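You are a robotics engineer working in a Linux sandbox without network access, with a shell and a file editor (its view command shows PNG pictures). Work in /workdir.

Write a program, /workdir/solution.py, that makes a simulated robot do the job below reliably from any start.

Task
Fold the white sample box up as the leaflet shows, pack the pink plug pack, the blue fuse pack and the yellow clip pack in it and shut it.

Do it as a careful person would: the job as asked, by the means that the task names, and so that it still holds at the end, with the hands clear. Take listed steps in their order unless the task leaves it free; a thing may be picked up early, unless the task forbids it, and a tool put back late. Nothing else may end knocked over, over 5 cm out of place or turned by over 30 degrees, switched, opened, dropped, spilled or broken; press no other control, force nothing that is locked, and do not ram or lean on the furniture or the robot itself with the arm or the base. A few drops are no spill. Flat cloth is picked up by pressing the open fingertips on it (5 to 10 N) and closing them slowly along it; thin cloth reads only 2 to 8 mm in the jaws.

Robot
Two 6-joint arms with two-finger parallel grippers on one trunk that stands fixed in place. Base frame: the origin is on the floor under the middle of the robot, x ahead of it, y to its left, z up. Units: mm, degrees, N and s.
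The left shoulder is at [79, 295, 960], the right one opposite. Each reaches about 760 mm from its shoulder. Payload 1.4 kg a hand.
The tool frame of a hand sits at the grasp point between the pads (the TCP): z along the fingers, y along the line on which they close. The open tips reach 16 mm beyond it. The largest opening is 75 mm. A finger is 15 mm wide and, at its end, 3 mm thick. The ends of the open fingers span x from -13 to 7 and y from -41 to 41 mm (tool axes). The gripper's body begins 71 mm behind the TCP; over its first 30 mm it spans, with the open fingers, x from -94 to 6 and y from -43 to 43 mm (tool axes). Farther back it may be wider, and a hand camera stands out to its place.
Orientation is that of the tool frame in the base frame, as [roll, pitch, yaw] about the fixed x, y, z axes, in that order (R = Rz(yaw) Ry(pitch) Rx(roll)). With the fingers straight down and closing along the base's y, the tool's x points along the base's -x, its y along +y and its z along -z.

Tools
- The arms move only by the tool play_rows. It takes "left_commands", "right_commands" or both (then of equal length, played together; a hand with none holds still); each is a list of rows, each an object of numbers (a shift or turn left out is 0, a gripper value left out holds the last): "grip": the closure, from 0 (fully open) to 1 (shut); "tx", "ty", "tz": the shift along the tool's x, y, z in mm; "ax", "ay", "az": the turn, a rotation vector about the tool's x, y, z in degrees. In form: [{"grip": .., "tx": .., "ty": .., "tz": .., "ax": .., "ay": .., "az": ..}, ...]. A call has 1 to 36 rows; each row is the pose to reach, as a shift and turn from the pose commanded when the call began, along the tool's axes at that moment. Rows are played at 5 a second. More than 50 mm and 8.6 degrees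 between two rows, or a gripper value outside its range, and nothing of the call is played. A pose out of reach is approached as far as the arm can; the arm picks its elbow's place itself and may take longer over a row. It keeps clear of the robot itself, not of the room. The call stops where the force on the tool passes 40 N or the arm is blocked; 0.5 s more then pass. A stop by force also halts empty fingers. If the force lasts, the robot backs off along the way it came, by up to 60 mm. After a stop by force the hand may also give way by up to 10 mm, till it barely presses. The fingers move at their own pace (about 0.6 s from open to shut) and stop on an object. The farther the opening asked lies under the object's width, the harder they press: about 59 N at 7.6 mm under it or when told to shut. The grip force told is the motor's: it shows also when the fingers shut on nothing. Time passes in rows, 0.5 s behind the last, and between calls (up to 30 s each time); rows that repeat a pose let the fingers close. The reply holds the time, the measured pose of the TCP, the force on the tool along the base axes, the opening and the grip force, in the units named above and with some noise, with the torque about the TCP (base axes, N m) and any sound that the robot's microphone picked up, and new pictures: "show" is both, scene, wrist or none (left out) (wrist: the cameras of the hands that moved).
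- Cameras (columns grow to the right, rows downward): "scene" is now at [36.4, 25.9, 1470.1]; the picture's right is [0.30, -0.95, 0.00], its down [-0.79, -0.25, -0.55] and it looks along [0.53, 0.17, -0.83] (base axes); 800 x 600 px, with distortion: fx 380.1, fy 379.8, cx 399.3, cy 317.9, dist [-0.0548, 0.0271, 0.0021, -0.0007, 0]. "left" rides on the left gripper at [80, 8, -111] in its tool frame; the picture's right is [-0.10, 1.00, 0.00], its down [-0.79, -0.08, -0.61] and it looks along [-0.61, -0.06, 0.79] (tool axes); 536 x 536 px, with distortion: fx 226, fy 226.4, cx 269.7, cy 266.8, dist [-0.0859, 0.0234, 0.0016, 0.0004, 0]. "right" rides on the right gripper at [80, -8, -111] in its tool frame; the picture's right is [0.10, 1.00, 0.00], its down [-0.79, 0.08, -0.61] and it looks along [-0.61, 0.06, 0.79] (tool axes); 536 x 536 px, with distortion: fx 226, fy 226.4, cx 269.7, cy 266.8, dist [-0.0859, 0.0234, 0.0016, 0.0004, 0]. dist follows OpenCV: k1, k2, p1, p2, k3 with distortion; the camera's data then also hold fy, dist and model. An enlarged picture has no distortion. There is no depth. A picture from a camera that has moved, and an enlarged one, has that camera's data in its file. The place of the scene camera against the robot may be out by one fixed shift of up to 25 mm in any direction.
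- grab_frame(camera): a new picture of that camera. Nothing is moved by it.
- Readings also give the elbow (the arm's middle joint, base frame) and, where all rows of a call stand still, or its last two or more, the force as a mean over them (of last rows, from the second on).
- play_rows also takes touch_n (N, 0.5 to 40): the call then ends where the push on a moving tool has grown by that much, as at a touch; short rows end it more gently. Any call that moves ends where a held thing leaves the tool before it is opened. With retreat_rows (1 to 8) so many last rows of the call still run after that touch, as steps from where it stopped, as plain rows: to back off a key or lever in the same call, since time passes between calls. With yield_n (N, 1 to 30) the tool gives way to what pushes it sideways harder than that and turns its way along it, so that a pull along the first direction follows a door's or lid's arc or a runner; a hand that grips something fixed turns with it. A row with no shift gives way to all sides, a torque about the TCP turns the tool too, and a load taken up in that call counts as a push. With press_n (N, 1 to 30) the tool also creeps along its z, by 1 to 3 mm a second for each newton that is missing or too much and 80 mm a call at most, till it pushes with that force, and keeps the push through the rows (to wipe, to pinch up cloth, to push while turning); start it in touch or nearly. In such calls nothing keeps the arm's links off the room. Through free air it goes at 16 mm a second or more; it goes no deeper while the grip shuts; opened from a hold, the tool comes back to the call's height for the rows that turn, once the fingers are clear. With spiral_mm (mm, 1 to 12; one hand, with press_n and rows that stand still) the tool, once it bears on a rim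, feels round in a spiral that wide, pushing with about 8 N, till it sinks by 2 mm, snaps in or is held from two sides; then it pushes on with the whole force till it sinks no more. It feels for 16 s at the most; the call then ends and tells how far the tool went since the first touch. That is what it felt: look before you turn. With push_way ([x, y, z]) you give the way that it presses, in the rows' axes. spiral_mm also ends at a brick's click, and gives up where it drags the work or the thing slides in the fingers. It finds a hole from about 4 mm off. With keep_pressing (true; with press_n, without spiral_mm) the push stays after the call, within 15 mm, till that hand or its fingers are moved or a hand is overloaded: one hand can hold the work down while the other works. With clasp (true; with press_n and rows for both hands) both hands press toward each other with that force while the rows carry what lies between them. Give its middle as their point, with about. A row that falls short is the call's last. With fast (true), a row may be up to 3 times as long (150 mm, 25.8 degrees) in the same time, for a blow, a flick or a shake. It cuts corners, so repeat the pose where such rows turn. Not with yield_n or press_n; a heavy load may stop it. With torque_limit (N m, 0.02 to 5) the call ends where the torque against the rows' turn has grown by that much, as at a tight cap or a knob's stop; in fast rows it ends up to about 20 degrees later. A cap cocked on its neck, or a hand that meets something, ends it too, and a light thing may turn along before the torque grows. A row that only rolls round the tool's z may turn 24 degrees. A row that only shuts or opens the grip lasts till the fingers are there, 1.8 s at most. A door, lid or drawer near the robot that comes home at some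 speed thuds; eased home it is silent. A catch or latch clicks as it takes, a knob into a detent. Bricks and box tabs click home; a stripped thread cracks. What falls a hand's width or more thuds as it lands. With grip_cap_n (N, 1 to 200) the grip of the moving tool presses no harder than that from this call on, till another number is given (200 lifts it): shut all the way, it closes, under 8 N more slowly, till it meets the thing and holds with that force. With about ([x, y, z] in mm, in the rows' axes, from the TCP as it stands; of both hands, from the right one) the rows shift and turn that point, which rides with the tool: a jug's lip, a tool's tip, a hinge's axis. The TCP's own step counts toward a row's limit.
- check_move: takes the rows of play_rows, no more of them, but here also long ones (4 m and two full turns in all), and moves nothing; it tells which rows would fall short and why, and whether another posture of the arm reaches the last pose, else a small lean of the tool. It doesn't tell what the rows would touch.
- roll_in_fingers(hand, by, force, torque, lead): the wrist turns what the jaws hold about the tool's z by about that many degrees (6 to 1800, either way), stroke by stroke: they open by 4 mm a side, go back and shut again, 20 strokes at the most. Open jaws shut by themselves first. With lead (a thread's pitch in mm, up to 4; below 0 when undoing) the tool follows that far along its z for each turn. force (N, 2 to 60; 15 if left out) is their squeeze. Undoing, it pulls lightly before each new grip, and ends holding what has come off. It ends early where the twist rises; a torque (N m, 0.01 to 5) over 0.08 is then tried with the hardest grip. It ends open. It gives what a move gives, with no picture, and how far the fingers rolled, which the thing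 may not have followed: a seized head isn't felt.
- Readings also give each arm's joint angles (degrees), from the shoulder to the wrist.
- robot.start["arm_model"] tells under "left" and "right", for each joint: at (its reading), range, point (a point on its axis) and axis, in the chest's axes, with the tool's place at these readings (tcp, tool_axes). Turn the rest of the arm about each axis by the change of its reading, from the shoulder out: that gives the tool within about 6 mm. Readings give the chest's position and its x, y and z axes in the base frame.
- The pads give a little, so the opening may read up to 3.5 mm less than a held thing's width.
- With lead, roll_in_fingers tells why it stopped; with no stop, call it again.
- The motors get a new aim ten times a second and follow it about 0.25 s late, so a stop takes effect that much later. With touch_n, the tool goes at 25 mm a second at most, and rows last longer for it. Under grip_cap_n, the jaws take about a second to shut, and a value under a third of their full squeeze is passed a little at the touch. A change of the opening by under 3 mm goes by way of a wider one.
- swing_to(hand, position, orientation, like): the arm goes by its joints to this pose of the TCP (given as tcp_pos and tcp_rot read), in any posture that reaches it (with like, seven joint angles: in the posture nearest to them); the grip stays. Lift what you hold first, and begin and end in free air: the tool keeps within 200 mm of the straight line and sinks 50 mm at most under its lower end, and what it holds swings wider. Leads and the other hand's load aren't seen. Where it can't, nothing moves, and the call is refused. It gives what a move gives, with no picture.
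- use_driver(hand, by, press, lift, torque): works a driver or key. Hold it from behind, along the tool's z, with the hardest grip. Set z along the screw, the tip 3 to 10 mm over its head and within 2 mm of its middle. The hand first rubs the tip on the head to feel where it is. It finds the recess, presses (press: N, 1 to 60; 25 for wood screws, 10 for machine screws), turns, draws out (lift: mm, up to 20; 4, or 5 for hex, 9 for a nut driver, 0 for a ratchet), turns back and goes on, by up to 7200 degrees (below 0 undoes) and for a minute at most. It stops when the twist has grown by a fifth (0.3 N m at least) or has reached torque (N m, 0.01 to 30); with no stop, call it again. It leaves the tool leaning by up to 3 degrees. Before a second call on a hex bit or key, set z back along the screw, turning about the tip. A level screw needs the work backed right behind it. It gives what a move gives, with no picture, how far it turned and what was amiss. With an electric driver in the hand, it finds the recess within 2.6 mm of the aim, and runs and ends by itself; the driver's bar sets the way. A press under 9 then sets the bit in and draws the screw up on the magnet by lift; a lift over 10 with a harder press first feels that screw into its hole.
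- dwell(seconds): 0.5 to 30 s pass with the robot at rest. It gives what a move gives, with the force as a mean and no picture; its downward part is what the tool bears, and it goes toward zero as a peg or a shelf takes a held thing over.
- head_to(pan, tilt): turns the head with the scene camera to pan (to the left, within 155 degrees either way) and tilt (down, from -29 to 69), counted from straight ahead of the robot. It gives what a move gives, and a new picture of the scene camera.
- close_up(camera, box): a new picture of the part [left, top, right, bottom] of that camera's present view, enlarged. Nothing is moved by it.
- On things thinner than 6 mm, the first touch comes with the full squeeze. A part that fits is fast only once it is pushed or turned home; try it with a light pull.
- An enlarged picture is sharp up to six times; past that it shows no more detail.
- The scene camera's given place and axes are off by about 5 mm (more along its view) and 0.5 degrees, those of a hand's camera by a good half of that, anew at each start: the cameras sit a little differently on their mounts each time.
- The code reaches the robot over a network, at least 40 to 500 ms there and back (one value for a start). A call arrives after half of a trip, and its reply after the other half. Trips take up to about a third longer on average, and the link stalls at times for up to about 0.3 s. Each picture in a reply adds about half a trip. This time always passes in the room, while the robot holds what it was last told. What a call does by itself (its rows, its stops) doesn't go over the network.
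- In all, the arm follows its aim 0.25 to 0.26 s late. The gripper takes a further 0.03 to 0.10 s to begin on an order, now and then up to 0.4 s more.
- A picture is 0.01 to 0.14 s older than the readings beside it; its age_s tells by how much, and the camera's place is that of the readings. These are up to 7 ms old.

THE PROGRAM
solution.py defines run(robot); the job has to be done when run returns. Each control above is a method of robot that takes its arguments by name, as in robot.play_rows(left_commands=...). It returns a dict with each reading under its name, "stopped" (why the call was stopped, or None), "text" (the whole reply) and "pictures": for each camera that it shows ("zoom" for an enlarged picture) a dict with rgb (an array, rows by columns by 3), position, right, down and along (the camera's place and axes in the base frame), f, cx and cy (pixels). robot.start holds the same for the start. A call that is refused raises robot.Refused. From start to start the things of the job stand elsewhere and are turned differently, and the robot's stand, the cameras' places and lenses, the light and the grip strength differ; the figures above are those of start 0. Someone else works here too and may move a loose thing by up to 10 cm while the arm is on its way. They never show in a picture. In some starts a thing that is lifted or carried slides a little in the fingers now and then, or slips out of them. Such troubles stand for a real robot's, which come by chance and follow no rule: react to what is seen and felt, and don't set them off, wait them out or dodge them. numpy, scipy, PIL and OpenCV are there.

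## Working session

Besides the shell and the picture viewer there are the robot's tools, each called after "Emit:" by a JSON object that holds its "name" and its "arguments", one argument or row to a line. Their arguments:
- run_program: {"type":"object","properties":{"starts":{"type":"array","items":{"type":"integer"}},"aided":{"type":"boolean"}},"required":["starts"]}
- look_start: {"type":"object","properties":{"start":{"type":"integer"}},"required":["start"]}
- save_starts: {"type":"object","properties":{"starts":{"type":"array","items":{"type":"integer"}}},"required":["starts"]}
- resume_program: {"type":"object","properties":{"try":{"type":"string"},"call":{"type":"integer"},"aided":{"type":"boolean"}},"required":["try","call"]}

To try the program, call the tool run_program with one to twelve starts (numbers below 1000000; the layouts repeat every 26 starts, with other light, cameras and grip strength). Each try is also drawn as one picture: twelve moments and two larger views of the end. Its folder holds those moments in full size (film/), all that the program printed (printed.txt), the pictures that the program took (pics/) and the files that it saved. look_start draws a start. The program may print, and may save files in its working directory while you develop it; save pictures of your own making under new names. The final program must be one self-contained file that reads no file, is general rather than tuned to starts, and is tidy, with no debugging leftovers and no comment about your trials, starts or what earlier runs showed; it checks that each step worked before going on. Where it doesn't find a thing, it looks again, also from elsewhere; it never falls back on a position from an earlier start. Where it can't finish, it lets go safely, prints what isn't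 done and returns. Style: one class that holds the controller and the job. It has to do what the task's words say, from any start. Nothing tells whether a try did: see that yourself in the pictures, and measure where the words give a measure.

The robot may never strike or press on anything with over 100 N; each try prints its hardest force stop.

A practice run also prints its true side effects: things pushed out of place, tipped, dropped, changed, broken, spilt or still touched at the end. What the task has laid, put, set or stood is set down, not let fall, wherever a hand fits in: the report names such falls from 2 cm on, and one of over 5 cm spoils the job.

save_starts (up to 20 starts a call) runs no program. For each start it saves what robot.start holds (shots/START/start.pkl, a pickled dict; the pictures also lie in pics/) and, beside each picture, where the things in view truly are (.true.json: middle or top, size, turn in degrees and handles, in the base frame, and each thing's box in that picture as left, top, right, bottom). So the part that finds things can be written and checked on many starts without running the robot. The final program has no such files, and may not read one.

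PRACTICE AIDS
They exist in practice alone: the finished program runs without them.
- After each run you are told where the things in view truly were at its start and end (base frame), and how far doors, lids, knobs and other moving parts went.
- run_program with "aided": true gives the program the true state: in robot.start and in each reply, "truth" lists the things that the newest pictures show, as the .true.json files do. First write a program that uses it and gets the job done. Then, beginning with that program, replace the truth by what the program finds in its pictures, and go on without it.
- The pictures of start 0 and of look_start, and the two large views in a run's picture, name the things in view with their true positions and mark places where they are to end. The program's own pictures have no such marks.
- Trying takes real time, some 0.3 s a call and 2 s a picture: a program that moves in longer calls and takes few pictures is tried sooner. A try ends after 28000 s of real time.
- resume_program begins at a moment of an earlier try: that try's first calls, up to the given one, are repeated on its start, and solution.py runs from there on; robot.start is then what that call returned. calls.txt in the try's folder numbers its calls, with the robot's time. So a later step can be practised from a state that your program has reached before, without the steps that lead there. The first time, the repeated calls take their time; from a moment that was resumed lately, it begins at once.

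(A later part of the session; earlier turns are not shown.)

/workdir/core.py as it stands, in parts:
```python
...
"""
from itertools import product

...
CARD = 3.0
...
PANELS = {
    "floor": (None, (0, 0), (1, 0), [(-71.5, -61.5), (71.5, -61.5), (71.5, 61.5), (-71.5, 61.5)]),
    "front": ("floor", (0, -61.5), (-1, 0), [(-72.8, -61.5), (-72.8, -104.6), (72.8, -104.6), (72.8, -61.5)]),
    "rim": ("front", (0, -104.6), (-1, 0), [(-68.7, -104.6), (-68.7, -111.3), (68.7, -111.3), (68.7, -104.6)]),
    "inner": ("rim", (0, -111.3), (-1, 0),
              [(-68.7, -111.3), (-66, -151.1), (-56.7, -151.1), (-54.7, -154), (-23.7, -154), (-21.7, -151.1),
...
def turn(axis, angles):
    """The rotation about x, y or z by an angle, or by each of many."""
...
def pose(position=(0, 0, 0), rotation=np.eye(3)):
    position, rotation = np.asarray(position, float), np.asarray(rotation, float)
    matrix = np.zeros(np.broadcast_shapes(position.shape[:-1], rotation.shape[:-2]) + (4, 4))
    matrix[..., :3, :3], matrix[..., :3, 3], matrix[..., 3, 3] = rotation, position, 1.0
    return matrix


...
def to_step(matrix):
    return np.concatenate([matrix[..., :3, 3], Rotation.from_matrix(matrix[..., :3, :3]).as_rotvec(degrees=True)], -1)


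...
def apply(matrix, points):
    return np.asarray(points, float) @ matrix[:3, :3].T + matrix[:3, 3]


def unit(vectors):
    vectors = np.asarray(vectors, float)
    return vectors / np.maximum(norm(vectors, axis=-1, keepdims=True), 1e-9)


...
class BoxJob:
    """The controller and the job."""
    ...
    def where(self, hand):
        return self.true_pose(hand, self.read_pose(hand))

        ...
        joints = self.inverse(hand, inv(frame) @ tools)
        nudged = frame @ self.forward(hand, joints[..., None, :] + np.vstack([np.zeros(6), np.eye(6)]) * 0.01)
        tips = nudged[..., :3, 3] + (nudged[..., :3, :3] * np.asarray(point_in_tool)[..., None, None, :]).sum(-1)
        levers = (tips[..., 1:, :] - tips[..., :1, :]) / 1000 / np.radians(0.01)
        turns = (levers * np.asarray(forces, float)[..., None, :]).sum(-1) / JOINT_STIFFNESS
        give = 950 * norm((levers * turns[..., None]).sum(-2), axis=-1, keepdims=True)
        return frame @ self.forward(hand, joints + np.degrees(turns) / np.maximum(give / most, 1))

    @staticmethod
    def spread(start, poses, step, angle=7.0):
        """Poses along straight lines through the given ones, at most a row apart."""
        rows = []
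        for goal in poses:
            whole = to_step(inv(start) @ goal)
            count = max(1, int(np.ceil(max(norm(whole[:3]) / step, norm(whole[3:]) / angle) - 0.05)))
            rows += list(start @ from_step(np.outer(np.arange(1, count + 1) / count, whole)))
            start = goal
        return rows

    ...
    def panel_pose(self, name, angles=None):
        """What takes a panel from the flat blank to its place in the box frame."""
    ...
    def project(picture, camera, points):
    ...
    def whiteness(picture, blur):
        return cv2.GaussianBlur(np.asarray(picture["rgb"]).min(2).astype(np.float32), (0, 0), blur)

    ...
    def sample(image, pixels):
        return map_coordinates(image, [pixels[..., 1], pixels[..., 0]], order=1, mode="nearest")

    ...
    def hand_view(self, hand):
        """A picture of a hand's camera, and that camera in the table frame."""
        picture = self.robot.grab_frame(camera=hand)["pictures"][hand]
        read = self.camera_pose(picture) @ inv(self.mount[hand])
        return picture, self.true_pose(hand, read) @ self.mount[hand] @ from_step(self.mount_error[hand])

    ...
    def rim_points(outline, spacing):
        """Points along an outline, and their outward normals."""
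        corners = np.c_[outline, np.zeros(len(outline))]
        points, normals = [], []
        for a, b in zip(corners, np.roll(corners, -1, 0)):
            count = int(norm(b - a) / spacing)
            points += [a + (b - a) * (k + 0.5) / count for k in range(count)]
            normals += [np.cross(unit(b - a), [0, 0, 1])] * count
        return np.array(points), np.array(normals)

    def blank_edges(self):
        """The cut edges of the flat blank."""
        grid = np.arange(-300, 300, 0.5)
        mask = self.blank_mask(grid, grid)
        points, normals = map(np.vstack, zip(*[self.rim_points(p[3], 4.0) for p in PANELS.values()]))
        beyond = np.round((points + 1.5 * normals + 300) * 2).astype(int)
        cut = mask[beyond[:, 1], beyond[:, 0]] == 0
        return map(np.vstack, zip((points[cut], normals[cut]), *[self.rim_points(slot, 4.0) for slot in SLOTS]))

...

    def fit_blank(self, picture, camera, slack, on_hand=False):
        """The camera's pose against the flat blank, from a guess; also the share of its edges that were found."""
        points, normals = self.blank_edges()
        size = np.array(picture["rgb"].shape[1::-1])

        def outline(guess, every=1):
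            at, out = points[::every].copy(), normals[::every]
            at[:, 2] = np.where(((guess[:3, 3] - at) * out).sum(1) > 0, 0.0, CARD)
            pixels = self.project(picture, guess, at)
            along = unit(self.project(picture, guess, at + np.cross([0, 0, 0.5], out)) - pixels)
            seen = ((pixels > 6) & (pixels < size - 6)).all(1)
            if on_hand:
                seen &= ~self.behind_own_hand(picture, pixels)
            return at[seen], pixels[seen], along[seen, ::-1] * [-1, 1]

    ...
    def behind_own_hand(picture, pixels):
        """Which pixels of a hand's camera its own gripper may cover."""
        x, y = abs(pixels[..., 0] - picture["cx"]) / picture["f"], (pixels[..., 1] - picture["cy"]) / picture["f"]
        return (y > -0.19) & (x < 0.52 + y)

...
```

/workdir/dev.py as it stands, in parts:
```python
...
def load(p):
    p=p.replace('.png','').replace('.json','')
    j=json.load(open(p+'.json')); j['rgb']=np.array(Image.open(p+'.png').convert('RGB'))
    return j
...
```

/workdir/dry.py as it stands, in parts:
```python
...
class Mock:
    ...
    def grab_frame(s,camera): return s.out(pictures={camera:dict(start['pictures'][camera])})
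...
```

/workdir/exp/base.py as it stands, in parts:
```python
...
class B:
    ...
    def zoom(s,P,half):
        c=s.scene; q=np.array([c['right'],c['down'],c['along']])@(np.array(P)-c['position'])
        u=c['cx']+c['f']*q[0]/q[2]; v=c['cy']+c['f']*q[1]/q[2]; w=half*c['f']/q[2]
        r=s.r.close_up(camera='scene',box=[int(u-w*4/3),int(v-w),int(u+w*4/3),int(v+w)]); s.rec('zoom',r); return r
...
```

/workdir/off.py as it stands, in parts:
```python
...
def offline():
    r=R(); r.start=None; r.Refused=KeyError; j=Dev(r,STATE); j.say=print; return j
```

```bash
cd /workdir && for e in e3 e31 e33 e34 e35 e36; do echo "=== $e"; cat exp/$e.py; done; cat rect.py dry.py
```

```text
=== e3
def tool(p,yaw=0,lx=0,ly=0,pt=(0,0,16)):
    # lx,ly: lean of the hand's body toward +x / +y of the box
    R=Rotation.from_rotvec([-ly,lx,0],degrees=True).as_matrix()@turn('z',yaw)@DOWN
    return pose(np.array(p)-R@pt,R)
def run(robot):
    j=Dev(robot); t0=time.time()
    for h,s in (('left',1),('right',-1)): j.swing(h,pose([230,s*430,1000],DOWN))
    j.find_blank(); j.say('table',j.table[:3,3],to_step(j.table)[5],time.time()-t0)
    for h,s in (('left',1),('right',-1)):
        sh=apply(inv(j.table),j.shoulder[h]); u=unit(sh[:2]); az=np.degrees(np.arctan2(-u[1],-u[0])); v=np.array([-u[1],u[0]])
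        for k,(p,yaw,a,b) in enumerate([([0,20,110],0,25,0),([-20,0,45],0,25,0),([60,0,40],-40,30,0),([-60,0,40],40,15,20),([0,60*s,40],40,30,-20),([0,-60,40],-40,40,20),([0,0,40],0,40,0)]):
            l=a*u+b*v; P=tool(p,az+yaw,*l)
            j.move(h,[P],rest=1)
            pic,cam=j.hand_view(h); cam2,share=j.fit_blank(pic,cam,7 if k==0 else 2,True)
            if share>.6: j.sightings[h].append((j.camera_pose(pic)@inv(j.mount[h]),cam2))
            if k and h not in j.tip_rays: j.say('tips',j.sight_fingertips(h))
            r=j.fit_arm(h)
            j.say(h,k,'room %.0f'%j.joint_room(h,P),'share %.2f'%share,'pred err',to_step(j.mount[h]@inv(cam)@cam2@inv(j.mount[h])),j.joint_error[h],j.mount_error[h],'%.0f'%(time.time()-t0))
        j.say(r[:42].reshape(-1,6).std(0),r[-4:])
        j.move(h,[tool([-60,s*220,150],az,*(20*u))],opening=0)
    j.save()
=== e31
def run(robot):
    j=Dev(robot,STATE)
    rows=np.array([(101,3,-45,0,0,0,3,0),(80,2,-45,0,1,0,4,0),(69,14,-45,0,4,-1.5,6,0),(58,35,-42,0,3,-1.5,8,0),(46,50,-38,0,2,-1.5,8,0),(31,61,-34,10,2,-1,8,0),(14,68,-29,20,2,0,8,0),(-2,69,-24,25,2,1,6,0),(-16,66,-22,25,2,2.5,4,0),
      (-17,58,-22,25,2,7,4,0),(-17,52,-22,25,2,13,3,0),(-17,49,-22,25,2,15,3,6),(-17,48,-22,25,2,15,3,6),(-17,47,-22,25,2,15,3,6),(-18,41,-10,22,1,13,3,0),(-17,33,0,21,1,10,3,0),(-13,27,0,16,1,6,3,0),(-7,26,0,8,1,3,3,1)])
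    h='right'; way=(h,j.crease_frame('front'),1,0); tools,aims=j.straddling(way,rows[:,:6])
    tr=j.trace; j.trace=lambda h,m,e: j.opening[h]>1 and j.where(h)[2,3]<75 and tr(h,m,e)
    j.follow(h,tools,aims,rows[:,3],rows[:,6],rows[:,7],grip_cap_n=25)
    j.save(); j.snap('b',(0,-50,20),100)
=== e33
def outer(x,z,r,w,*rest): return (x-w*np.cos(np.radians(r)),z-w*np.sin(np.radians(r)),r,w,*rest)
def run(robot):
    j=Dev(robot,STATE); h='right'; way=(h,j.crease_frame('front'),1,16); z=np.zeros(3)
    def go(rows,**k):
        rows=np.array(rows,float); tools,aims=j.straddling(way,rows[:,:6]); j.follow(h,tools,aims,rows[:,3],rows[:,6],rows[:,7],**k)
    j.shown=j.shown[:3]
    go([(102,25,5,0,0,0,9,0),(102,5,5,0,0,0,3,0),(93,5,5,0,2,0,5,0),(86.5,15,5,0,6,0,6,0),(76.5,21,5,0,6,0,6,0),(66.5,23,5,0,5,0,6,0),(54,24,3,0,5,0,6,0),(40.5,27,0,0,7.5,2.5,5,0),(30.3,22.4,0,0,6,6,4,0),(24,15.8,0,0,3.5,7.5,3,3),(45,32,0,0,0,0,20,0),(62,60,-8,0,0,0,20,0)])
    j.save()
    go([(33,63,-10,44,0,0,9,0),(26,26,-10,44,0,0,4,0),(46,23,-10,0,0,0,9,1),(32,42,-2,0,1.5,-4,6,0),(20,53,6,0,3,-3,6,0),(11,59,8,0,3.5,-2,5,0),(10,48,5,44,0,0,20,1)],grip_cap_n=30)
    j.save()
=== e34
def outer(x,z,r,w,*rest): return (x-w*np.cos(np.radians(r)),z-w*np.sin(np.radians(r)),r,w,*rest)
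def run(robot):
    j=Dev(robot,STATE); h='right'; way=(h,j.crease_frame('front'),1,16); z=np.zeros(3)
    def go(rows,**k):
        rows=np.array(rows,float); tools,aims=j.straddling(way,rows[:,:6]); j.follow(h,tools,aims,rows[:,3],rows[:,6],rows[:,7],**k)
    j.shown=j.shown[:4]+['near side']
    go([outer(*r) for r in [(60,95,-20,30,0,0,20,0),(85,50,-48,20,0,0,20,0),(56,21,-50,20,0,0,4,0),(40,29,-50,20,2,0,5,0),(25,34,-50,20,3,-1,4,0),(14,36,-50,22,4,-1,4,0),(5,35,-48,30,5,0,3,0),
      (3.5,33,-40,34,5,1,3,0),(3.5,31.5,-28,31,4,5,3,3),(3.5,31,-12,27,3,6,3,5),(3.5,27,0,24,2,6,3,3),(2.5,25,0,17,1,5,3,1),(2,25,0,8,1,5,3,2)]],grip_cap_n=25)
    j.save()
    j.move(h,[],12,0,rest=20); j.trace(h,z,z)
    j.move(h,[],12,0,rest=20,grip_cap_n=60); j.trace(h,z,z); j.save()
=== e35
def run(robot):
    j=Dev(robot,STATE); h='right'; z=np.zeros(3)
    for w in (18,13,8,0): j.move(h,[],12,w,rest=5,grip_cap_n=25); j.trace(h,z,z)
    j.st('a',h)
    j.move(h,[],12,0,rest=20,grip_cap_n=60); j.trace(h,z,z)
    j.move(h,[],12,20,rest=5); j.trace(h,z,z)
=== e36
def run(robot):
    j=Dev(robot,STATE); h='right'; z=np.zeros(3); way=(h,j.crease_frame('front'),1,8)
    def go(rows,**k):
        rows=np.array(rows,float); tools,aims=j.straddling(way,rows[:,:6]); j.follow(h,tools,aims,rows[:,3],rows[:,6],rows[:,7],**k)
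    j.move(h,[],12,36,rest=2)
    go([(-21,60,0,36,0,0,9,0),(-3.3,58,0,0,0,0,1.5,1),(-3.3,50,0,0,0,0,1.5,0)])
    A=inv(j.box)@j.aim(h)
    for f in (2,8,14,20,26):
        j.move(h,[j.pushing(h,pose([0,0,-4])@A,[0,0,-f])],12,rest=10); j.st('p',h); j.trace(h,z,z)
    j.move(h,[A,pose([0,0,40])@A],12); j.trace(h,z,z)
    j.park('right'); j.park('left'); j.look('scene'); j.save(); j.snap('a',(0,0,20),110)
from core import *
import pickle
POSES=[[509.47,207.41,-24.04],[523.08,91.5,6.13],[438.55,36.56,9.38],[494.17,110.5,20.1],[447.91,195.56,15.83],[422.86,188.62,11.77],[481.6,126.06,-20.94],[458.36,42.52,-4.73],[410.2,37.25,-17.57],[549.2,150.11,25.99],[374.6,131.08,-7.47],[404.28,164.1,11.22],[499.37,137.39,0.96]]
class R: pass
def job(s,cls=BoxJob):
    r=R(); r.start=pickle.load(open(f'shots/{s}/start.pkl','rb')); r.Refused=KeyError; j=cls(r)
    x,y,a=POSES[s]; j.table=pose([x,y,750],turn('z',a)); j.arm_base={h:inv(j.table) for h in HANDS}; j.scene_base=inv(j.table); return j
if __name__=='__main__':
    ims=[]
    for s in range(12):
        j=job(s); p=j.scene; cam=j.scene_base@j.camera_pose(p)
        xs=np.arange(-200,260,2.); ys=np.arange(-420,360,2.)
        v=j.top_view(p,cam,np.asarray(p['rgb']),xs,ys,0).transpose(1,0,2)[::-1,::-1].copy()
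        for x in (-150,-125,125,150,175): cv2.line(v,(0,int((258-x)/2)),(390,int((258-x)/2)),(255,0,0),1)
        cv2.putText(v,str(s),(3,18),0,.7,(255,255,0),2); ims.append(v)
    cv2.imwrite('pics/m.jpg',np.vstack([np.hstack(ims[i:i+4]) for i in (0,4,8)])[...,::-1])
# dry run of the dev build against a mock robot: catches crashes and row limits
import os,sys,pickle,base64,numpy as np,time
sys.path.insert(0,'/workdir')
import solution as S
from solution import *
start=pickle.load(open('/workdir/shots/7/start.pkl','rb'))
os.makedirs('/tmp/dry',exist_ok=True); os.chdir('/tmp/dry')
class Mock:
    Refused=KeyError
    def __init__(s):
        s.start=start; st=pickle.loads(base64.b64decode(STATE)) if STATE else None
        s.r=dict(st['saved_reading'] if st else start); s.t=0
        s.cmd=dict(st['command']) if st else {h:pose(start[h+'_tcp_pos'],Rotation.from_euler('xyz',start[h+'_tcp_rot'],degrees=True).as_matrix()) for h in HANDS}
    def out(s,**k):
        for h in HANDS:
            s.r[h+'_tcp_pos']=s.cmd[h][:3,3].tolist(); s.r[h+'_tcp_rot']=Rotation.from_matrix(s.cmd[h][:3,:3]).as_euler('xyz',degrees=True).tolist()
        tr=[dict(name='white sample box '+n,now=45.,centre=[458,42,751],yaw=-5) for n in TN]
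        return dict(s.r,text='',stopped=None,truth=tr,clock=round(s.t,1),**k)
    def play_rows(s,**k):
        for h in HANDS:
            rows=k.get(h+'_commands')
            if not rows: continue
            assert 1<=len(rows)<=36; last=np.eye(4); s.t+=len(rows)/5+.7
            for r in rows:
                P=from_step([r[a] for a in ('tx','ty','tz','ax','ay','az')]); d=to_step(inv(last)@P); last=P
                assert norm(d[:3])<50 and norm(d[3:])<8.6 and 0<=r['grip']<=1,(d,r)
            s.cmd[h]=s.cmd[h]@last; s.r[h+'_gripper_width']=75*(1-r['grip'])
        return s.out()
    def swing_to(s,hand,position,orientation,**k):
        s.cmd[hand]=pose(position,Rotation.from_euler('xyz',orientation,degrees=True).as_matrix()); return s.out()
    def dwell(s,seconds): assert .5<=seconds<=30; s.t+=seconds; return s.out()
    def grab_frame(s,camera): return s.out(pictures={camera:dict(start['pictures'][camera])})
    def head_to(s,**k): return s.grab_frame('scene')
    def close_up(s,camera,box): return s.out(pictures={'zoom':dict(start['pictures'][camera])})
S.DRY=True
t=time.time(); S.run(Mock()); print('dry ok %.0fs'%(time.time()-t))
if len(sys.argv)>1: os.system("grep '^#' log.txt | grep -E '%s' | cut -c1-170"%sys.argv[1])
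```

```bash
cd /workdir && for e in e37 e38 e40 e42 e43; do echo "=== $e"; cat exp/$e.py; done; ls runs | tail -5; ls shots; ls shots/0 shots/0/pics; cat off.py
```

```text
=== e37
def run(robot):
    j=Dev(robot,STATE)
    for n in ('front','rim','inner','near side','far side','near front ear','far front ear'): j.angle[n]=j.true_angle[n]=89.5
    for p,g,e in (('near wing',160,86),('far wing',160,86),('flap',162,90)):
        try: j.bend(p,g,e)
        except Stuck as x: j.say(x)
        j.save()
    j.park('left'); j.save(); j.snap('a',(0,90,20),170)
=== e38
def outer(x,z,r,w,*rest): return (x-w*np.cos(np.radians(r)),z-w*np.sin(np.radians(r)),r,w,*rest)
def run(robot):
    j=Dev(robot,STATE); z=np.zeros(3)
    def go(way,rows,**k):
        rows=np.array(rows,float); tools,aims=j.straddling(way,rows[:,:6]); h=way[0]
        j.say(h,'room',j.reach_room(h,aims).min().round(),'gap',j.other_gap(h,j.bulk(h,tools,20)).min().round(),j.world_gap(j.bulk(h,tools,20)).min().round())
        j.follow(h,tools,aims,rows[:,3],rows[:,6],rows[:,7],**k)
    def to(way,row): j.travel(way[0],j.straddling(way,[row])[0][0],row[3])
    j.shown=['back','lid','flap','near wing','far wing','near back ear','far back ear']
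    R=('right',j.crease_frame('front'),1,8)
    j.verbose=False
    to(R,(-20,62,0,34,0,0)); go(R,[(-20,55,0,34,0,0,3,0),(-20,10,0,34,0,0,4,0),(-3.3,10,0,0,0,0,9,1)],grip_cap_n=40)
    S=pose([35,0,0],turn('z',-5)); j.box=j.box@S
    go(R,[(-1,13,-12,0,0,0,4,0)]); j.verbose=True
    L=('left',j.crease_frame('back'),-1,0)
    to(L,(178,40,-45,0,0,0)); go(L,[(172,12,-45,0,0,0,9,0),(130,14,-45,0,0,0,9,0)])
    go(R,[(-3.3,10,0,0,0,8,9,0)]); j.look('right'); j.save()
    go(L,[(122,45,-45,0,0,-1.5,9,0),(104,80,-45,0,1,-1,9,0),(80,104,-43,0,1,-1,9,0),(54,119,-40,0,1.5,0,9,0),(6,131,-40,0,1.5,0,9,0),(-28,127,-42,0,2,1,6,0)])
    j.save()
    go(R,[outer(1.5,10,0,24,1,0,9,1),outer(1.5,36,0,24,1,0,3,0),outer(1.5,37,-22,40,1,0,3,0),outer(1.5,36,-45,40,1.5,0,3,0),outer(1.5,36,-45,0,1.5,0,3,1)])
    j.save()
    go(L,[(-70,97,-25,0,1.5,2,6,0),(-80,80,-22,0,1,2,5,0),(-84,68,-20,0,1,2.5,5,0)]); j.snap('a',(0,0,30),110)
    go(L,[(-87,58,-20,0,1,3,9,0),(-88,47,-20,0,1,4,9,1)]); j.save(); j.snap('b',(0,0,30),110)
=== e40

def outer(x,z,r,w,*rest): return (x-w*np.cos(np.radians(r)),z-w*np.sin(np.radians(r)),r,w,*rest)
def run(robot):
    j=Dev(robot,STATE); z=np.zeros(3); rng=np.random.default_rng(1); data=[]
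    j.park('left')
    for h,s in (('left',1),('right',-1)):
        q=j.inverse(h,j.command[h]); n=0
        while n<45:
            q2=q+rng.choice([-1,1],6)*rng.uniform(3,14,6)*(0.25 if n%5==4 else 1); P=j.forward(h,q2); T=inv(j.box)@j.true_pose(h,P)
            if j.reach_room(h,T)<10 or not(880<P[2,3]<1010 and 230<P[0,3]<480 and 60<s*P[1,3]<450) or P[2,2]>-.7 or j.world_gap(j.bulk(h,T,75))<25: continue
            j.move(h,[inv(j.box)@j.true_pose(h,j.forward(h,q+(q2-q)*t)) for t in np.linspace(0,1,4+4*(n%2))[1:]],40.,rest=5*(n%7==6))
            data.append((h,n,q,q2,j.inverse(h,j.read_pose(h)),j.reading[h+'_wrist_force'])); q=q2; n+=1
        j.park(h)
    pickle.dump(data,open('fric.pkl','wb')); j.save()
    def go(way,rows,**k):
        rows=np.array(rows,float); tools,aims=j.straddling(way,rows[:,:6]); h=way[0]
        j.say(h,'room',j.reach_room(h,aims).min().round(),'gap',j.other_gap(h,j.bulk(h,aims,0)).min().round())
        for t,a,r in zip(tools,aims,rows):
            j.move(h,[a],10.,r[3],5*int(r[7]),**k); j.trace(h,apply(t,(0,0,16))-apply(inv(j.box)@j.where(h),(0,0,16)),z)
    def to(way,row): j.travel(way[0],j.straddling(way,[row])[0][0],row[3])
    j.shown=['back','lid','flap']
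    R=('right',j.crease_frame('front'),1,8)
    j.verbose=False
    to(R,(-20,62,0,34,0,0)); go(R,[(-20,55,0,34,0,0,3,0),(-20,10,0,34,0,0,4,0),(-3.3,10,0,0,0,0,9,1)],grip_cap_n=40)
    S=pose([35,0,0],turn('z',-5)); j.box=j.box@S
    go(R,[(-1,17,-12,0,0,0,4,0)]); j.verbose=True
    L=('left',j.crease_frame('back'),-1,0)
    to(L,(178,40,-45,0,0,0)); go(L,[(172,12,-45,0,0,0,9,0),(130,16,-45,0,0,0,9,0)])
    go(R,[(-3.3,10,0,0,0,8,9,0)]); j.look('right'); j.verbose=False
    go(L,[(122,45,-45,0,0,-1.5,9,0),(104,80,-45,0,1,-1,9,0),(80,104,-43,0,1,-1,9,0),(54,119,-40,0,1.5,0,9,0),(6,131,-40,0,1.5,0,9,0),(-28,127,-42,0,2,1,6,0)])
    go(R,[outer(1.5,10,0,24,1,0,9,1),outer(1.5,46,0,24,1,0,3,0),outer(1.5,42,-22,40,1,0,3,0),outer(1.5,36,-52,36,1.5,0,3,0)]); j.verbose=True
    go(L,[(-70,97,-30,0,1.5,2,6,0),(-80,80,-32,0,1,2,5,0)]); j.save()
    go(R,[(14,50,-55,0,0,0,9,0),(8,66,-55,0,0,0,3,0),(-7,62,-55,0,1,0,9,0),(-11,62,-55,0,3,0,9,0)])
    go(L,[(-80,68,-26,0,0,2.5,19,0)])
    go(R,[(20,70,-55,0,0,0,9,0)])
    go(L,[(-86,55,-26,0,0,3.5,19,0),(-88,47,-26,0,1,8,19,1)]); j.save(); j.snap('b',(0,0,30),110)
    go(L,[(-88,50,-26,0,0,0,19,0),(-88,62,-26,0,0,0,19,1),(-80,100,-26,0,0,0,19,1)]); j.snap('c',(0,0,30),110)
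=== e42

def outer(x,z,r,w,*rest): return (x-w*np.cos(np.radians(r)),z-w*np.sin(np.radians(r)),r,w,*rest)
def run(robot):
    j=Dev(robot,STATE); z=np.zeros(3)
    def go(way,rows,**k):
        rows=np.array(rows,float); tools,aims=j.straddling(way,rows[:,:6]); h=way[0]
        j.say(h,'room',j.reach_room(h,aims).min().round(),'gap',j.other_gap(h,j.bulk(h,aims,rows[0,3])).min().round(),rows[-1,:6])
        for t,a,r in zip(tools,aims,rows):
            j.move(h,[a],8.,r[3],5*int(r[7]),**k)
            if r[6]<5: j.settle(h,r[6])
            j.trace(h,apply(t,(0,0,16))-j.tip(h),z)
    j.shown=['back','lid','flap']
    j.look('right')
    R=('right',j.crease_frame('front'),1,8)
    L=('left',j.crease_frame('back'),-1,0)
    rest=41
    def row(back,lid,flap,ml,off=0,a=25):
        A=dict(back=back,lid=lid,flap=flap); F=j.panel_pose('flap',A)
        p=apply(F,(0,217.6+a,-1.5-off))[1:]; c=apply(F,(0,217.6,1.5))[1:]; l=apply(j.panel_pose('lid',A),(0,104.7,1.5))[1:]
        mf=(0.035+0.0025*(flap-rest))*(off==0)
        f=np.linalg.solve([[-(p-c)[1],(p-c)[0]],[-(p-l)[1],(p-l)[0]]],[mf*1000,ml*1000])
        return (-61.5-p[0],p[1],-50,0,f[0],-f[1])
    go(R,[(45,80,-50,0,0,0,9,0),(30,122,-50,0,0,0,9,0),(*row(82,66,rest,0,8),2,0),(*row(82,66,rest+4,.14),9,0)])
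    go(L,[(-70,112,-30,0,0,0,9,0),outer(14,50,-38,66,0,0,9,1),outer(9,36,-40,66,0,0,2,0),outer(3,36,-40,66,1,0,9,0)]); j.save()
    for b,l,f in ((86,62,58),(87,62,74),(88,62,88),(88,63,101)):
        r=row(b,l,f,.19); go(R,[(*r,9,0)]); go(L,[outer(3,36,-40,66,r[4],0,9,0)])
    j.snap('a',(0,0,30),110); j.save()
    go(R,[(*row(88,70,103,.2),9,0),(*row(88,77,103,.2),9,0)])
    go(L,[outer(3,34,-27,56,r[4],2,9,0),outer(3,32,-21,54,r[4],6,9,0)])
    go(R,[(20,70,-50,0,0,0,9,0)])
    go(L,[outer(5,33,-10,60,0,12,9,1),outer(5,33,-10,60,0,18,9,1)]); j.save()
    go(L,[outer(5,35,-10,60,0,0,9,0),outer(15,110,-10,60,0,0,9,0)])
    for t in (5,10,30,30): j.robot.dwell(seconds=t); j.robot.grab_frame(camera='right'); j.say(t,j.tr()[:90])
    j.snap('c',(0,0,30),110)
=== e43

def outer(x,z,r,w,*rest): return (x-w*np.cos(np.radians(r)),z-w*np.sin(np.radians(r)),r,w,*rest)
def run(robot):
    j=Dev(robot,STATE); z=np.zeros(3)
    def go(way,rows,**k):
        rows=np.array(rows,float); tools,aims=j.straddling(way,rows[:,:6]); h=way[0]
        j.say(h,'room',j.reach_room(h,aims).min().round(),'gap',j.other_gap(h,j.bulk(h,aims,rows[0,3])).min().round(),rows[-1,:6])
        for t,a,r in zip(tools,aims,rows):
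            j.move(h,[a],8.,r[3],5*int(r[7]),**k)
            if r[6]<5: j.settle(h,r[6])
            j.trace(h,apply(t,(0,0,16))-j.tip(h),z)
    j.shown=['back','lid','flap']
    R=('right',j.crease_frame('front'),1,8)
    L=('left',j.crease_frame('back'),-1,0)
    rest=41
    def row(back,lid,flap,ml,off=0,a=25):
        A=dict(back=back,lid=lid,flap=flap); F=j.panel_pose('flap',A)
        p=apply(F,(0,217.6+a,-1.5-off))[1:]; c=apply(F,(0,217.6,1.5))[1:]; l=apply(j.panel_pose('lid',A),(0,104.7,1.5))[1:]
        mf=(0.035+0.0025*(flap-rest))*(off==0)
        f=np.linalg.solve([[-(p-c)[1],(p-c)[0]],[-(p-l)[1],(p-l)[0]]],[mf*1000,ml*1000])
        return (-61.5-p[0],p[1],-50,0,f[0],-f[1])
    for roll,w,x,zz in ((-33,62,-10,71),(-28,58,-9,61),(-23,56,-8,52)):
        go(L,[outer(3,36,roll,w,5.1,1,9,0)]); go(R,[(x,zz,-50,0,5.1,2.5,9,0)])
    go(L,[outer(3,33,-20,54,4.5,5,9,0)]); j.save()
    go(R,[(20,70,-50,0,0,0,9,0)])
    go(L,[outer(5,33,-10,60,0,12,9,1),outer(5,33,-10,60,0,18,9,1)]); j.save()
    go(L,[outer(5,35,-10,60,0,0,9,0),outer(15,110,-10,60,0,0,9,0)])
    for t in (5,10,30,30): j.robot.dwell(seconds=t); j.robot.grab_frame(camera='right'); j.say(t,j.tr()[:90])
    j.snap('c',(0,0,30),110)
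065_start7
066_start7
067_start7
068_start7
069_start7
0
1
10
11
12
2
3
4
5
6
7
8
9
shots/0:
pics
start.pkl

shots/0/pics:
000_left.json
000_left.png
000_left.true.json
000_right.json
000_right.png
000_right.true.json
000_scene.json
000_scene.png
000_scene.true.json
import sys,importlib,pickle,time
import solution as S
from solution import *
class R: pass
def offline():
    r=R(); r.start=None; r.Refused=KeyError; j=Dev(r,STATE); j.say=print; return j
```

View /workdir/start0/pics/000_scene.png

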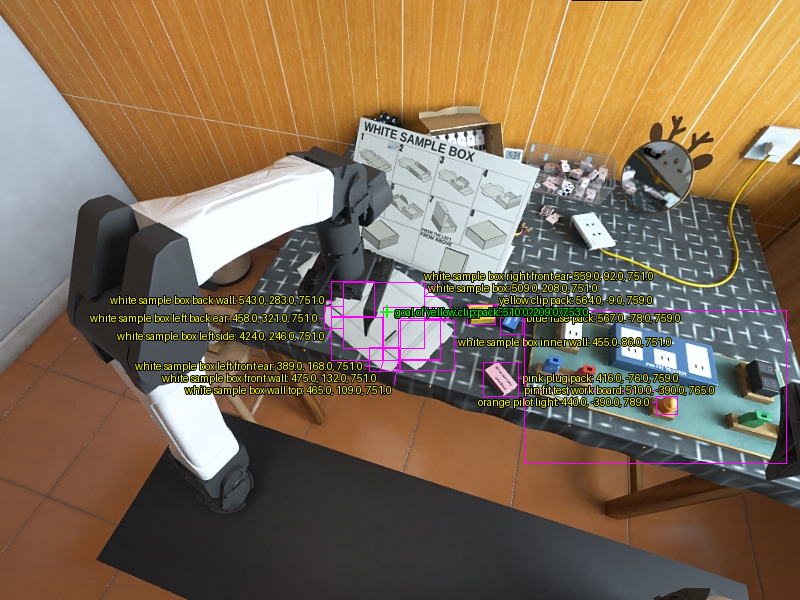

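```bash
cd /workdir && for d in runs/0[3-6]*; do n=$(ls $d/pics/*zoom.png 2>/dev/null | wc -l); m=$(ls $d/look_*.pkl 2>/dev/null | wc -l); echo -n "$(basename $d):z$n/l$m "; done; echo; ls runs/069_start7 runs/069_start7/pics | head -40; cat runs/069_start7/pics/*zoom.json | head -40; cat wm lg mont.py
```

```text
030_start7:z1/l0 031_start7:z4/l0 032_start7:z0/l0 033_start7:z0/l0 034_start7:z0/l0 035_start7:z6/l0 036_start7:z0/l0 037_start7:z0/l3 038_start7:z0/l6 039_start7:z0/l1 040_start7:z0/l0 041_start7:z0/l5 042_start7:z0/l5 043_start7:z0/l9 044_start7:z0/l0 045_start7:z0/l5 046_start7:z0/l0 047_start7:z0/l11 048_start7:z0/l0 049_start7:z0/l8 050_start7:z1/l4 051_start7:z3/l0 052_start7:z1/l0 053_start7:z1/l0 054_start7:z1/l0 055_start7:z0/l0 056_start7:z0/l0 057_start7:z0/l0 058_start7:z0/l0 059_start7:z2/l1 060_start7:z1/l13 061_start7:z2/l1 062_start7:z0/l0 063_start7:z3/l0 064_start7:z3/l0 065_start7:z2/l1 066_start7:z2/l0 067_start7:z2/l0 068_start7:z2/l1 069_start7:z1/l0 
runs/069_start7:
calls.txt
film
film.png
log.txt
pics
printed.txt
snap_612_c.jpg
solution.py
state_592.pkl
state_599.pkl
states.pkl

runs/069_start7/pics:
650_left.json
650_left.png
652_right.json
652_right.png
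654_left.json
654_left.png
656_right.json
656_right.png
658_left.json
658_left.png
660_right.json
660_right.png
662_left.json
662_left.png
665_right.json
665_right.png
667_left.json
667_left.png
669_left.json
669_left.png
672_left.json
672_left.png
674_left.json
674_left.png
677_right.json
677_right.png
{"position": [37.4, 11.6, 1467.8], "right": [0.1384, -0.9904, 0.0], "down": [-0.839, -0.1172, -0.5313], "along": [0.5262, 0.0735, -0.8472], "f": 2479.9, "cx": 323.7, "cy": 204.6, "age_s": 0.02}#!/usr/bin/env python3
import sys,glob
from PIL import Image,ImageDraw
d=sorted(glob.glob('/workdir/runs/*'))[-1]
cols=int(sys.argv[1]) if len(sys.argv)>1 else 3
crop=tuple(map(int,sys.argv[2].split(','))) if len(sys.argv)>2 and sys.argv[2]!='-' else None
pat=sys.argv[3] if len(sys.argv)>3 else 'w_*.jpg'
fs=sorted(glob.glob(pat if '/' in pat else d+'/'+pat)); ims=[Image.open(f) for f in fs]
if crop: ims=[m.crop(crop) for m in ims]
w=min(ims[0].width,1500//cols); ims=[m.resize((w,m.height*w//m.width),Image.LANCZOS) for m in ims]; h=max(m.height for m in ims)
o=Image.new('RGB',(w*cols,h*-(-len(ims)//cols)))
for i,(m,f) in enumerate(zip(ims,fs)):
    ImageDraw.Draw(m).text((3,3),f.split('/')[-1][:-4],fill=(255,0,0)); o.paste(m,(i%cols*w,i//cols*h))
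o.save('/workdir/pics/m.jpg',quality=90)
#!/bin/sh
d=${1:-$(ls -d /workdir/runs/* | tail -1)}; echo $d; grep -v '\[\] $' $d/log.txt | grep -v "grab_frame\|\[''\] $" | cut -c1-${W:-260}
import sys
from PIL import Image, ImageDraw
def mont(files,out,cols=4,w=400,crop=None,labels=None):
    ims=[Image.open(f).convert('RGB') for f in files]
    if crop: ims=[i.crop(crop) for i in ims]
    ims=[i.resize((w,int(i.height*w/i.width)),Image.LANCZOS) for i in ims]
    h=max(i.height for i in ims)
    rows=(len(ims)+cols-1)//cols
    M=Image.new('RGB',(w*cols,h*rows))
    for k,i in enumerate(ims):
        d=ImageDraw.Draw(i); t=(labels[k] if labels else files[k])[-40:]
        d.rectangle([0,0,6*len(t)+4,12],fill='black'); d.text((2,0),t,fill='yellow')
        M.paste(i,((k%cols)*w,(k//cols)*h))
    M.save(out)
if __name__=='__main__':
    mont(sys.argv[4:],sys.argv[1],int(sys.argv[2]),int(sys.argv[3]))
```

```bash
cd /workdir && python3 mont.py pics/m.jpg 3 520 $(ls runs/050*/pics/*zoom.png runs/052*/pics/*zoom.png runs/059*/pics/*zoom.png runs/060*/pics/*zoom.png runs/069*/pics/*zoom.png); python3 -c "
from PIL import Image; import glob
print(Image.open(glob.glob('/workdir/runs/069*/pics/*zoom.png')[0]).size)"
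```

```text
(800, 602)
```

View /workdir/pics/m.jpg

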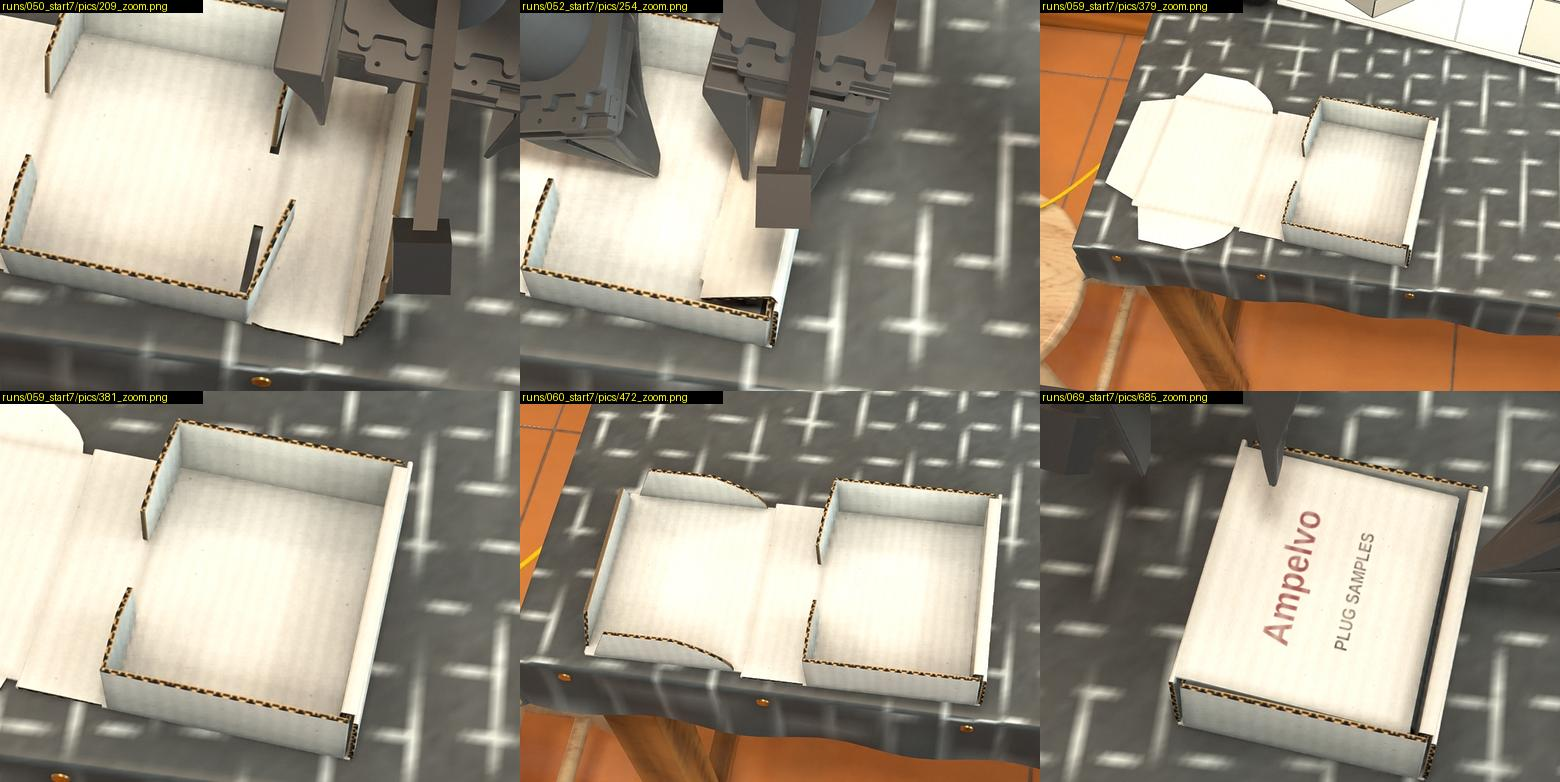

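```bash
cd /workdir
cat > src/25_look.py <<'E'
    # ---------------------------------------------------------------- seeing the box as it is folded

    @staticmethod
    @cache
    def slab(name):
        """The planes that bound a panel, and which of them are white: all but the cut edges."""
        corners = cv2.convexHull(np.float32(PANELS[name][3]))[:, 0].astype(float)
        normals = unit(np.roll(corners, -1, 0) - corners)[:, ::-1] * [1, -1]
        planes = np.c_[normals, np.zeros(len(corners)), -(corners * normals).sum(1)]
        creases = [(*p[1], 0, 1) for n, p in PANELS.items() if name in (n, p[0])]
        white = abs(planes @ np.transpose(creases)).min(1) < 0.1
        return np.vstack([planes, (0, 0, 1, -CARD), (0, 0, -1, 0)]), np.r_[white, True, True]

    def shows_white(self, eye, points, frames):
        """Which rays from an eye through points meet a white face of the panels first."""
        rays, nearest, shows = points - eye, np.full(len(points), np.inf), np.zeros(len(points), bool)
        for name, frame in frames.items():
            planes, white = self.slab(name)
            planes = planes @ inv(frame)
            rate = planes[:, :3] @ rays.T + 1e-9
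            far = -(planes @ [*eye, 1])[:, None] / rate
            enter = np.where(rate < 0, far, -np.inf)
            hit = enter.max(0) < np.minimum(np.where(rate > 0, far, np.inf).min(0), nearest)
            nearest[hit], shows[hit] = enter.max(0)[hit], white[enter[:, hit].argmax(0)]
        return shows

    def box_edges(self, view, span, angles=None, names=PANELS):
        """Pairs of points in the box frame, some pixels to the white and to the dark side of the edges in view."""
        picture, camera = view
        eye, pairs = apply(inv(self.box), camera[:3, 3]), []
        frames = {n: self.panel_pose(n, angles) for n in PANELS}
        for name, height in product(names, (0, CARD)):
            points, normals = self.rim_points(tuple(PANELS[name][3]), 2.5 + span / 2)
            points, along = apply(frames[name], points + [0, 0, height]), np.cross([0, 0, 1], normals) @ frames[name][:3, :3].T
            across = unit(np.cross(along, points - eye)) * norm(points - eye, axis=1)[:, None] * span / picture["f"]
            pairs.append(np.stack([points + across, points - across], 1))
        pairs = np.vstack(pairs)
        pixels = self.project(picture, camera, apply(self.box, pairs[:, 0]))
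        seen = ((pixels > 0) & (pixels < picture["rgb"].shape[1::-1])).all(1) & ~self.behind_own_hand(picture, pixels)
        pairs = pairs[seen]
        white = self.shows_white(eye, pairs.reshape(-1, 3), frames).reshape(-1, 2)
        return np.vstack([pairs[white[:, 0] > white[:, 1]], pairs[white[:, 0] < white[:, 1], ::-1]])

    def agreement(self, view, span, pairs):
        """From -1 to 1, how clearly a picture is white at the first and dark at the second point of each pair."""
        picture, camera = view
        if span not in picture:
            picture[span] = np.log(self.whiteness(picture, 0.2 + span / 3) + 20)
        levels = self.sample(picture[span], self.project(picture, inv(self.box) @ camera, pairs))
        return np.tanh((levels[..., 0] - levels[..., 1]) / 0.4)

    def fit_box(self, view, reach, names=PANELS):
        """The shift of the box on the table, up to some reach, that suits a picture best, and how well it suits."""
        shift, step = pose(), 6.0
        for span in (8, 4, 2, 1.5, 1.5):
            pairs = self.box_edges(view, span, names=names)[::1 + int(reach / 40)]
            places, turns = (step * np.arange(-n, n + 1) for n in (int(reach / step), min(int(reach / step), 16)))
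            shifts = [shift @ pose([(x, y, 0) for x, y in product(places, places)], turn("z", 0.4 * a)) for a in turns]
            scores = np.array([self.agreement(view, span, np.einsum("sij,pkj->spki", s[:, :3, :3], pairs)
                                              + s[:, None, None, :3, 3]).mean(1) for s in shifts])
            shift, reach, step = np.vstack(shifts)[scores.argmax()], 1.3 * step, step / 2.3
        return shift, scores.max()

    def fit_angle(self, view, name, low, high):
        """Set a panel to the angle between two that suits a picture best."""
        for span, step in ((2.5, 3.0), (1.5, 0.75)):
            angles = np.arange(low, high + 0.1, step)
            scores = [(self.agreement(view, span, self.box_edges(view, span, {name: a})) - 0.35).sum() for a in angles]
            self.angle[name] = angles[np.argmax(scores - 0.02 * abs(angles - self.angle[name]))]
            low, high = self.angle[name] - 3, self.angle[name] + 3

    @staticmethod
    def rides_on(name, panels):
        return name is not None and (name in panels or BoxJob.rides_on(PANELS[name][0], panels))

    def read_box(self, view, panels):
        """Find the box in a picture, and how far some panels are folded; False if it isn't there."""
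        steady = [n for n in PANELS if not self.rides_on(n, panels)]
        for reach in (24, 132):
            shift, score = self.fit_box(view, reach, steady)
            if score > 0.5:
                break
        else:
            return False
        self.box = self.box @ shift
        for name in panels:
            self.fit_angle(view, name, -6, 126)
        self.box = self.box @ self.fit_box(view, 6)[0]
        for name in panels:
            self.fit_angle(view, name, self.angle[name] - 6, self.angle[name] + 6)
        return True

E
python3 - <<'E'
import re
p='/workdir/src/00_head.py'; s=open(p).read()
s=s.replace("from itertools import product","from functools import cache\nfrom itertools import product"); open(p,'w').write(s)
p='/workdir/src/20_see.py'; s=open(p).read()
s=s.replace('''    @staticmethod
    def rim_points(outline, spacing):''','''    @staticmethod
    @cache
    def rim_points(outline, spacing):''')
s=s.replace("self.rim_points(p[3], 4.0)","self.rim_points(tuple(p[3]), 4.0)").replace("self.rim_points(slot, 4.0)","self.rim_points(tuple(slot), 4.0)")
s=s.replace("corners = np.c_[outline, np.zeros(len(outline))]","corners = np.pad(outline, ((0, 0), (0, 1)))")
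s=s.replace("def fit_blank(self, picture, camera, slack, on_hand=False):","def fit_blank(self, picture, camera, slack):")
s=s.replace('''            seen = ((pixels > 6) & (pixels < size - 6)).all(1)
            if on_hand:
                seen &= ~self.behind_own_hand(picture, pixels)
''','''            seen = ((pixels > 6) & (pixels < size - 6)).all(1) & ~self.behind_own_hand(picture, pixels)
''')
s=s.replace("return (y > -0.19) & (x < 0.52 + y)","return (y > -0.19) & (x < 0.52 + y) & picture.get(\"on hand\", False)")
s=s.replace('''picture = self.robot.grab_frame(camera=hand)["pictures"][hand]
        read''','''picture = {**self.robot.grab_frame(camera=hand)["pictures"][hand], "on hand": True}
        read''')
open(p,'w').write(s)
E
python3 -c "import sys;print(sys.version)"
cp solution.py /tmp/sol_keep.py; python3 - <<'E'
import glob
open('/workdir/core.py','w').write(''.join(open(p).read() for p in sorted(glob.glob('/workdir/src/[0-8]*.py'))))
E
cat > vt.py <<'E'
import glob,pickle,sys,time
open('/workdir/core.py','w').write(''.join(open(p).read() for p in sorted(glob.glob('/workdir/src/[0-8]*.py'))))
from core import *
np.set_printoptions(precision=1,suppress=True,linewidth=200)
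def short(n): return ''.join(w[0] for w in n.split()).upper() if ' ' in n else n
def mk(state):
    j=BoxJob.__new__(BoxJob); j.__dict__.update(state); return j
def draw(j,view,f=None,span=1.5):
    im=np.ascontiguousarray(view[0]['rgb'][...,::-1]); P=j.box_edges(view,span)
    for u in j.project(view[0],view[1],apply(j.box,P.mean(1))): cv2.circle(im,(int(u[0]*16),int(u[1]*16)),20,(0,0,255),-1,cv2.LINE_AA,4)
    if f: cv2.imwrite(f,im)
    return im
if __name__=='__main__':
  for f in sorted(glob.glob(sys.argv[1]))[::int(sys.argv[2])]:
    d=pickle.load(open(f,'rb')); j=mk(d.get('state',{})); pic=dict(d['pic']); pic['on hand']=d.get('hand')!='scene'
    j.box=d['tbox']@pose([9,-7,0],turn('z',3)); j.angle=dict(d['tangle']); panels=list(d['panels']) or ['near side','far side','near back ear','far back ear']
    for n in panels: j.angle[n]=d['angle'][n]
    t=time.time(); view=pic,d['cam']; ok=j.read_box(view,panels); t=time.time()-t
    print(f[5:8],f[-7:-4],d.get('hand'),ok,'%.1fs'%t,'%.2f'%j.fit_box(view,6)[1],to_step(inv(d['tbox'])@j.box)[[0,1,5]],' '.join('%s %.0f/%.0f'%(short(n),j.angle[n],d['tangle'][n]) for n in panels))
    draw(j,view,'/tmp/v_%s_%s.jpg'%(f[5:8],f[-7:-4]))
E
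python3 vt.py 'runs/059*/look_*.pkl' 1; python3 vt.py 'runs/0[3-6]*/look_*.pkl' 4
```

```text
3.13.15 (main, Aug  5 2026, 12:25:43) [GCC 15.3.0]
059 325 scene True 3.7s 0.51 [-1.4 -0.5 -0.1] NS 88/82 FS 90/78 NBE 89/89 FBE 82/83
037 050 left True 0.9s 0.77 [-5.1  1.2 -0.5] NS 31/15
038 094 right False 1.5s 0.04 [ 9. -7.  3.] FS 90/0
038 134 right False 1.4s 0.10 [ 9. -7.  3.] FS 90/0
041 100 left False 1.3s 0.33 [ 9. -7.  3.] FS 19/0
042 098 left False 1.1s 0.52 [ 9. -7.  3.] FS 65/12
043 092 left False 1.3s 0.48 [ 9. -7.  3.] FS 78/18
043 130 left True 1.2s 0.82 [0.4 1.4 0. ] FS 80/80
043 158 left False 1.3s 0.53 [ 9. -7.  3.] FBE 81/1 FS 80/80
045 118 left True 1.0s 0.72 [-4.3  5.2  1.5] FS 44/32
047 097 left True 0.9s 0.62 [-7.4  6.9  3.6] FS 53/26
047 124 left False 1.5s 0.29 [ 9. -7.  3.] FBE 81/93 FS 72/61
047 176 right True 1.9s 0.59 [-0.4 -0.5  0.4] NFE 114/-1 NS 68/66
049 107 left True 0.8s 0.81 [0.5 0.3 0. ] FS 78/78
049 140 right False 2.9s 0.13 [ 9. -7.  3.] FS 67/26
050 166 right False 2.9s 0.41 [ 9. -7.  3.] rim 13/20 inner 7/60
060 343 left True 0.8s 0.93 [-3.6  2.6 -0. ] NW 6/11
060 368 left True 0.9s 0.79 [-3.1  3.  -0.7] FW 0/8
060 393 left False 4.2s 0.58 [ 9. -7.  3.] flap 0/23
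065 505 right False 2.4s 0.22 [ 9. -7.  3.] NS 89/89 FS 89/89 NBE 89/89 FBE 83/83
```

```bash
cd /workdir && python3 mont.py pics/m.jpg 3 520 /tmp/v_059_325.jpg /tmp/v_037_050.jpg /tmp/v_043_158.jpg /tmp/v_047_176.jpg /tmp/v_060_343.jpg /tmp/v_049_107.jpg; python3 - <<'E'
import pickle,glob
for f in sorted(glob.glob('/workdir/runs/047*/look*.pkl')+glob.glob('/workdir/runs/060*/look*.pkl')):
    d=pickle.load(open(f,'rb')); print(f[-24:],d['panels'],[(round(d['angle'][n]),round(d['tangle'][n])) for n in d['panels']])
E
```

```text
/047_start7/look_087.pkl ['far side'] [(0, 7)]
/047_start7/look_092.pkl ['far side'] [(7, 6)]
/047_start7/look_097.pkl ['far side'] [(6, 26)]
/047_start7/look_102.pkl ['far side'] [(26, 43)]
/047_start7/look_107.pkl ['far side'] [(43, 66)]
/047_start7/look_112.pkl ['far side'] [(66, 72)]
/047_start7/look_124.pkl ['far back ear', 'far side'] [(81, 93), (72, 61)]
/047_start7/look_137.pkl ['near back ear', 'near side'] [(81, 93), (80, 69)]
/047_start7/look_150.pkl ['far front ear', 'far side'] [(81, 96), (61, 60)]
/047_start7/look_163.pkl ['near front ear', 'near side'] [(81, -1), (69, 66)]
/047_start7/look_176.pkl ['near front ear', 'near side'] [(81, -1), (66, 66)]
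/060_start7/look_331.pkl ['near wing'] [(0, 0)]
/060_start7/look_337.pkl ['near wing'] [(0, 0)]
/060_start7/look_343.pkl ['near wing'] [(0, 11)]
/060_start7/look_348.pkl ['near wing'] [(11, 82)]
/060_start7/look_357.pkl ['near wing'] [(82, 94)]
/060_start7/look_363.pkl ['far wing'] [(0, 0)]
/060_start7/look_368.pkl ['far wing'] [(0, 8)]
/060_start7/look_373.pkl ['far wing'] [(8, 35)]
/060_start7/look_378.pkl ['far wing'] [(35, 81)]
/060_start7/look_387.pkl ['far wing'] [(81, 88)]
/060_start7/look_393.pkl ['flap'] [(0, 23)]
/060_start7/look_398.pkl ['flap'] [(23, 86)]
/060_start7/look_407.pkl ['flap'] [(86, 96)]
```

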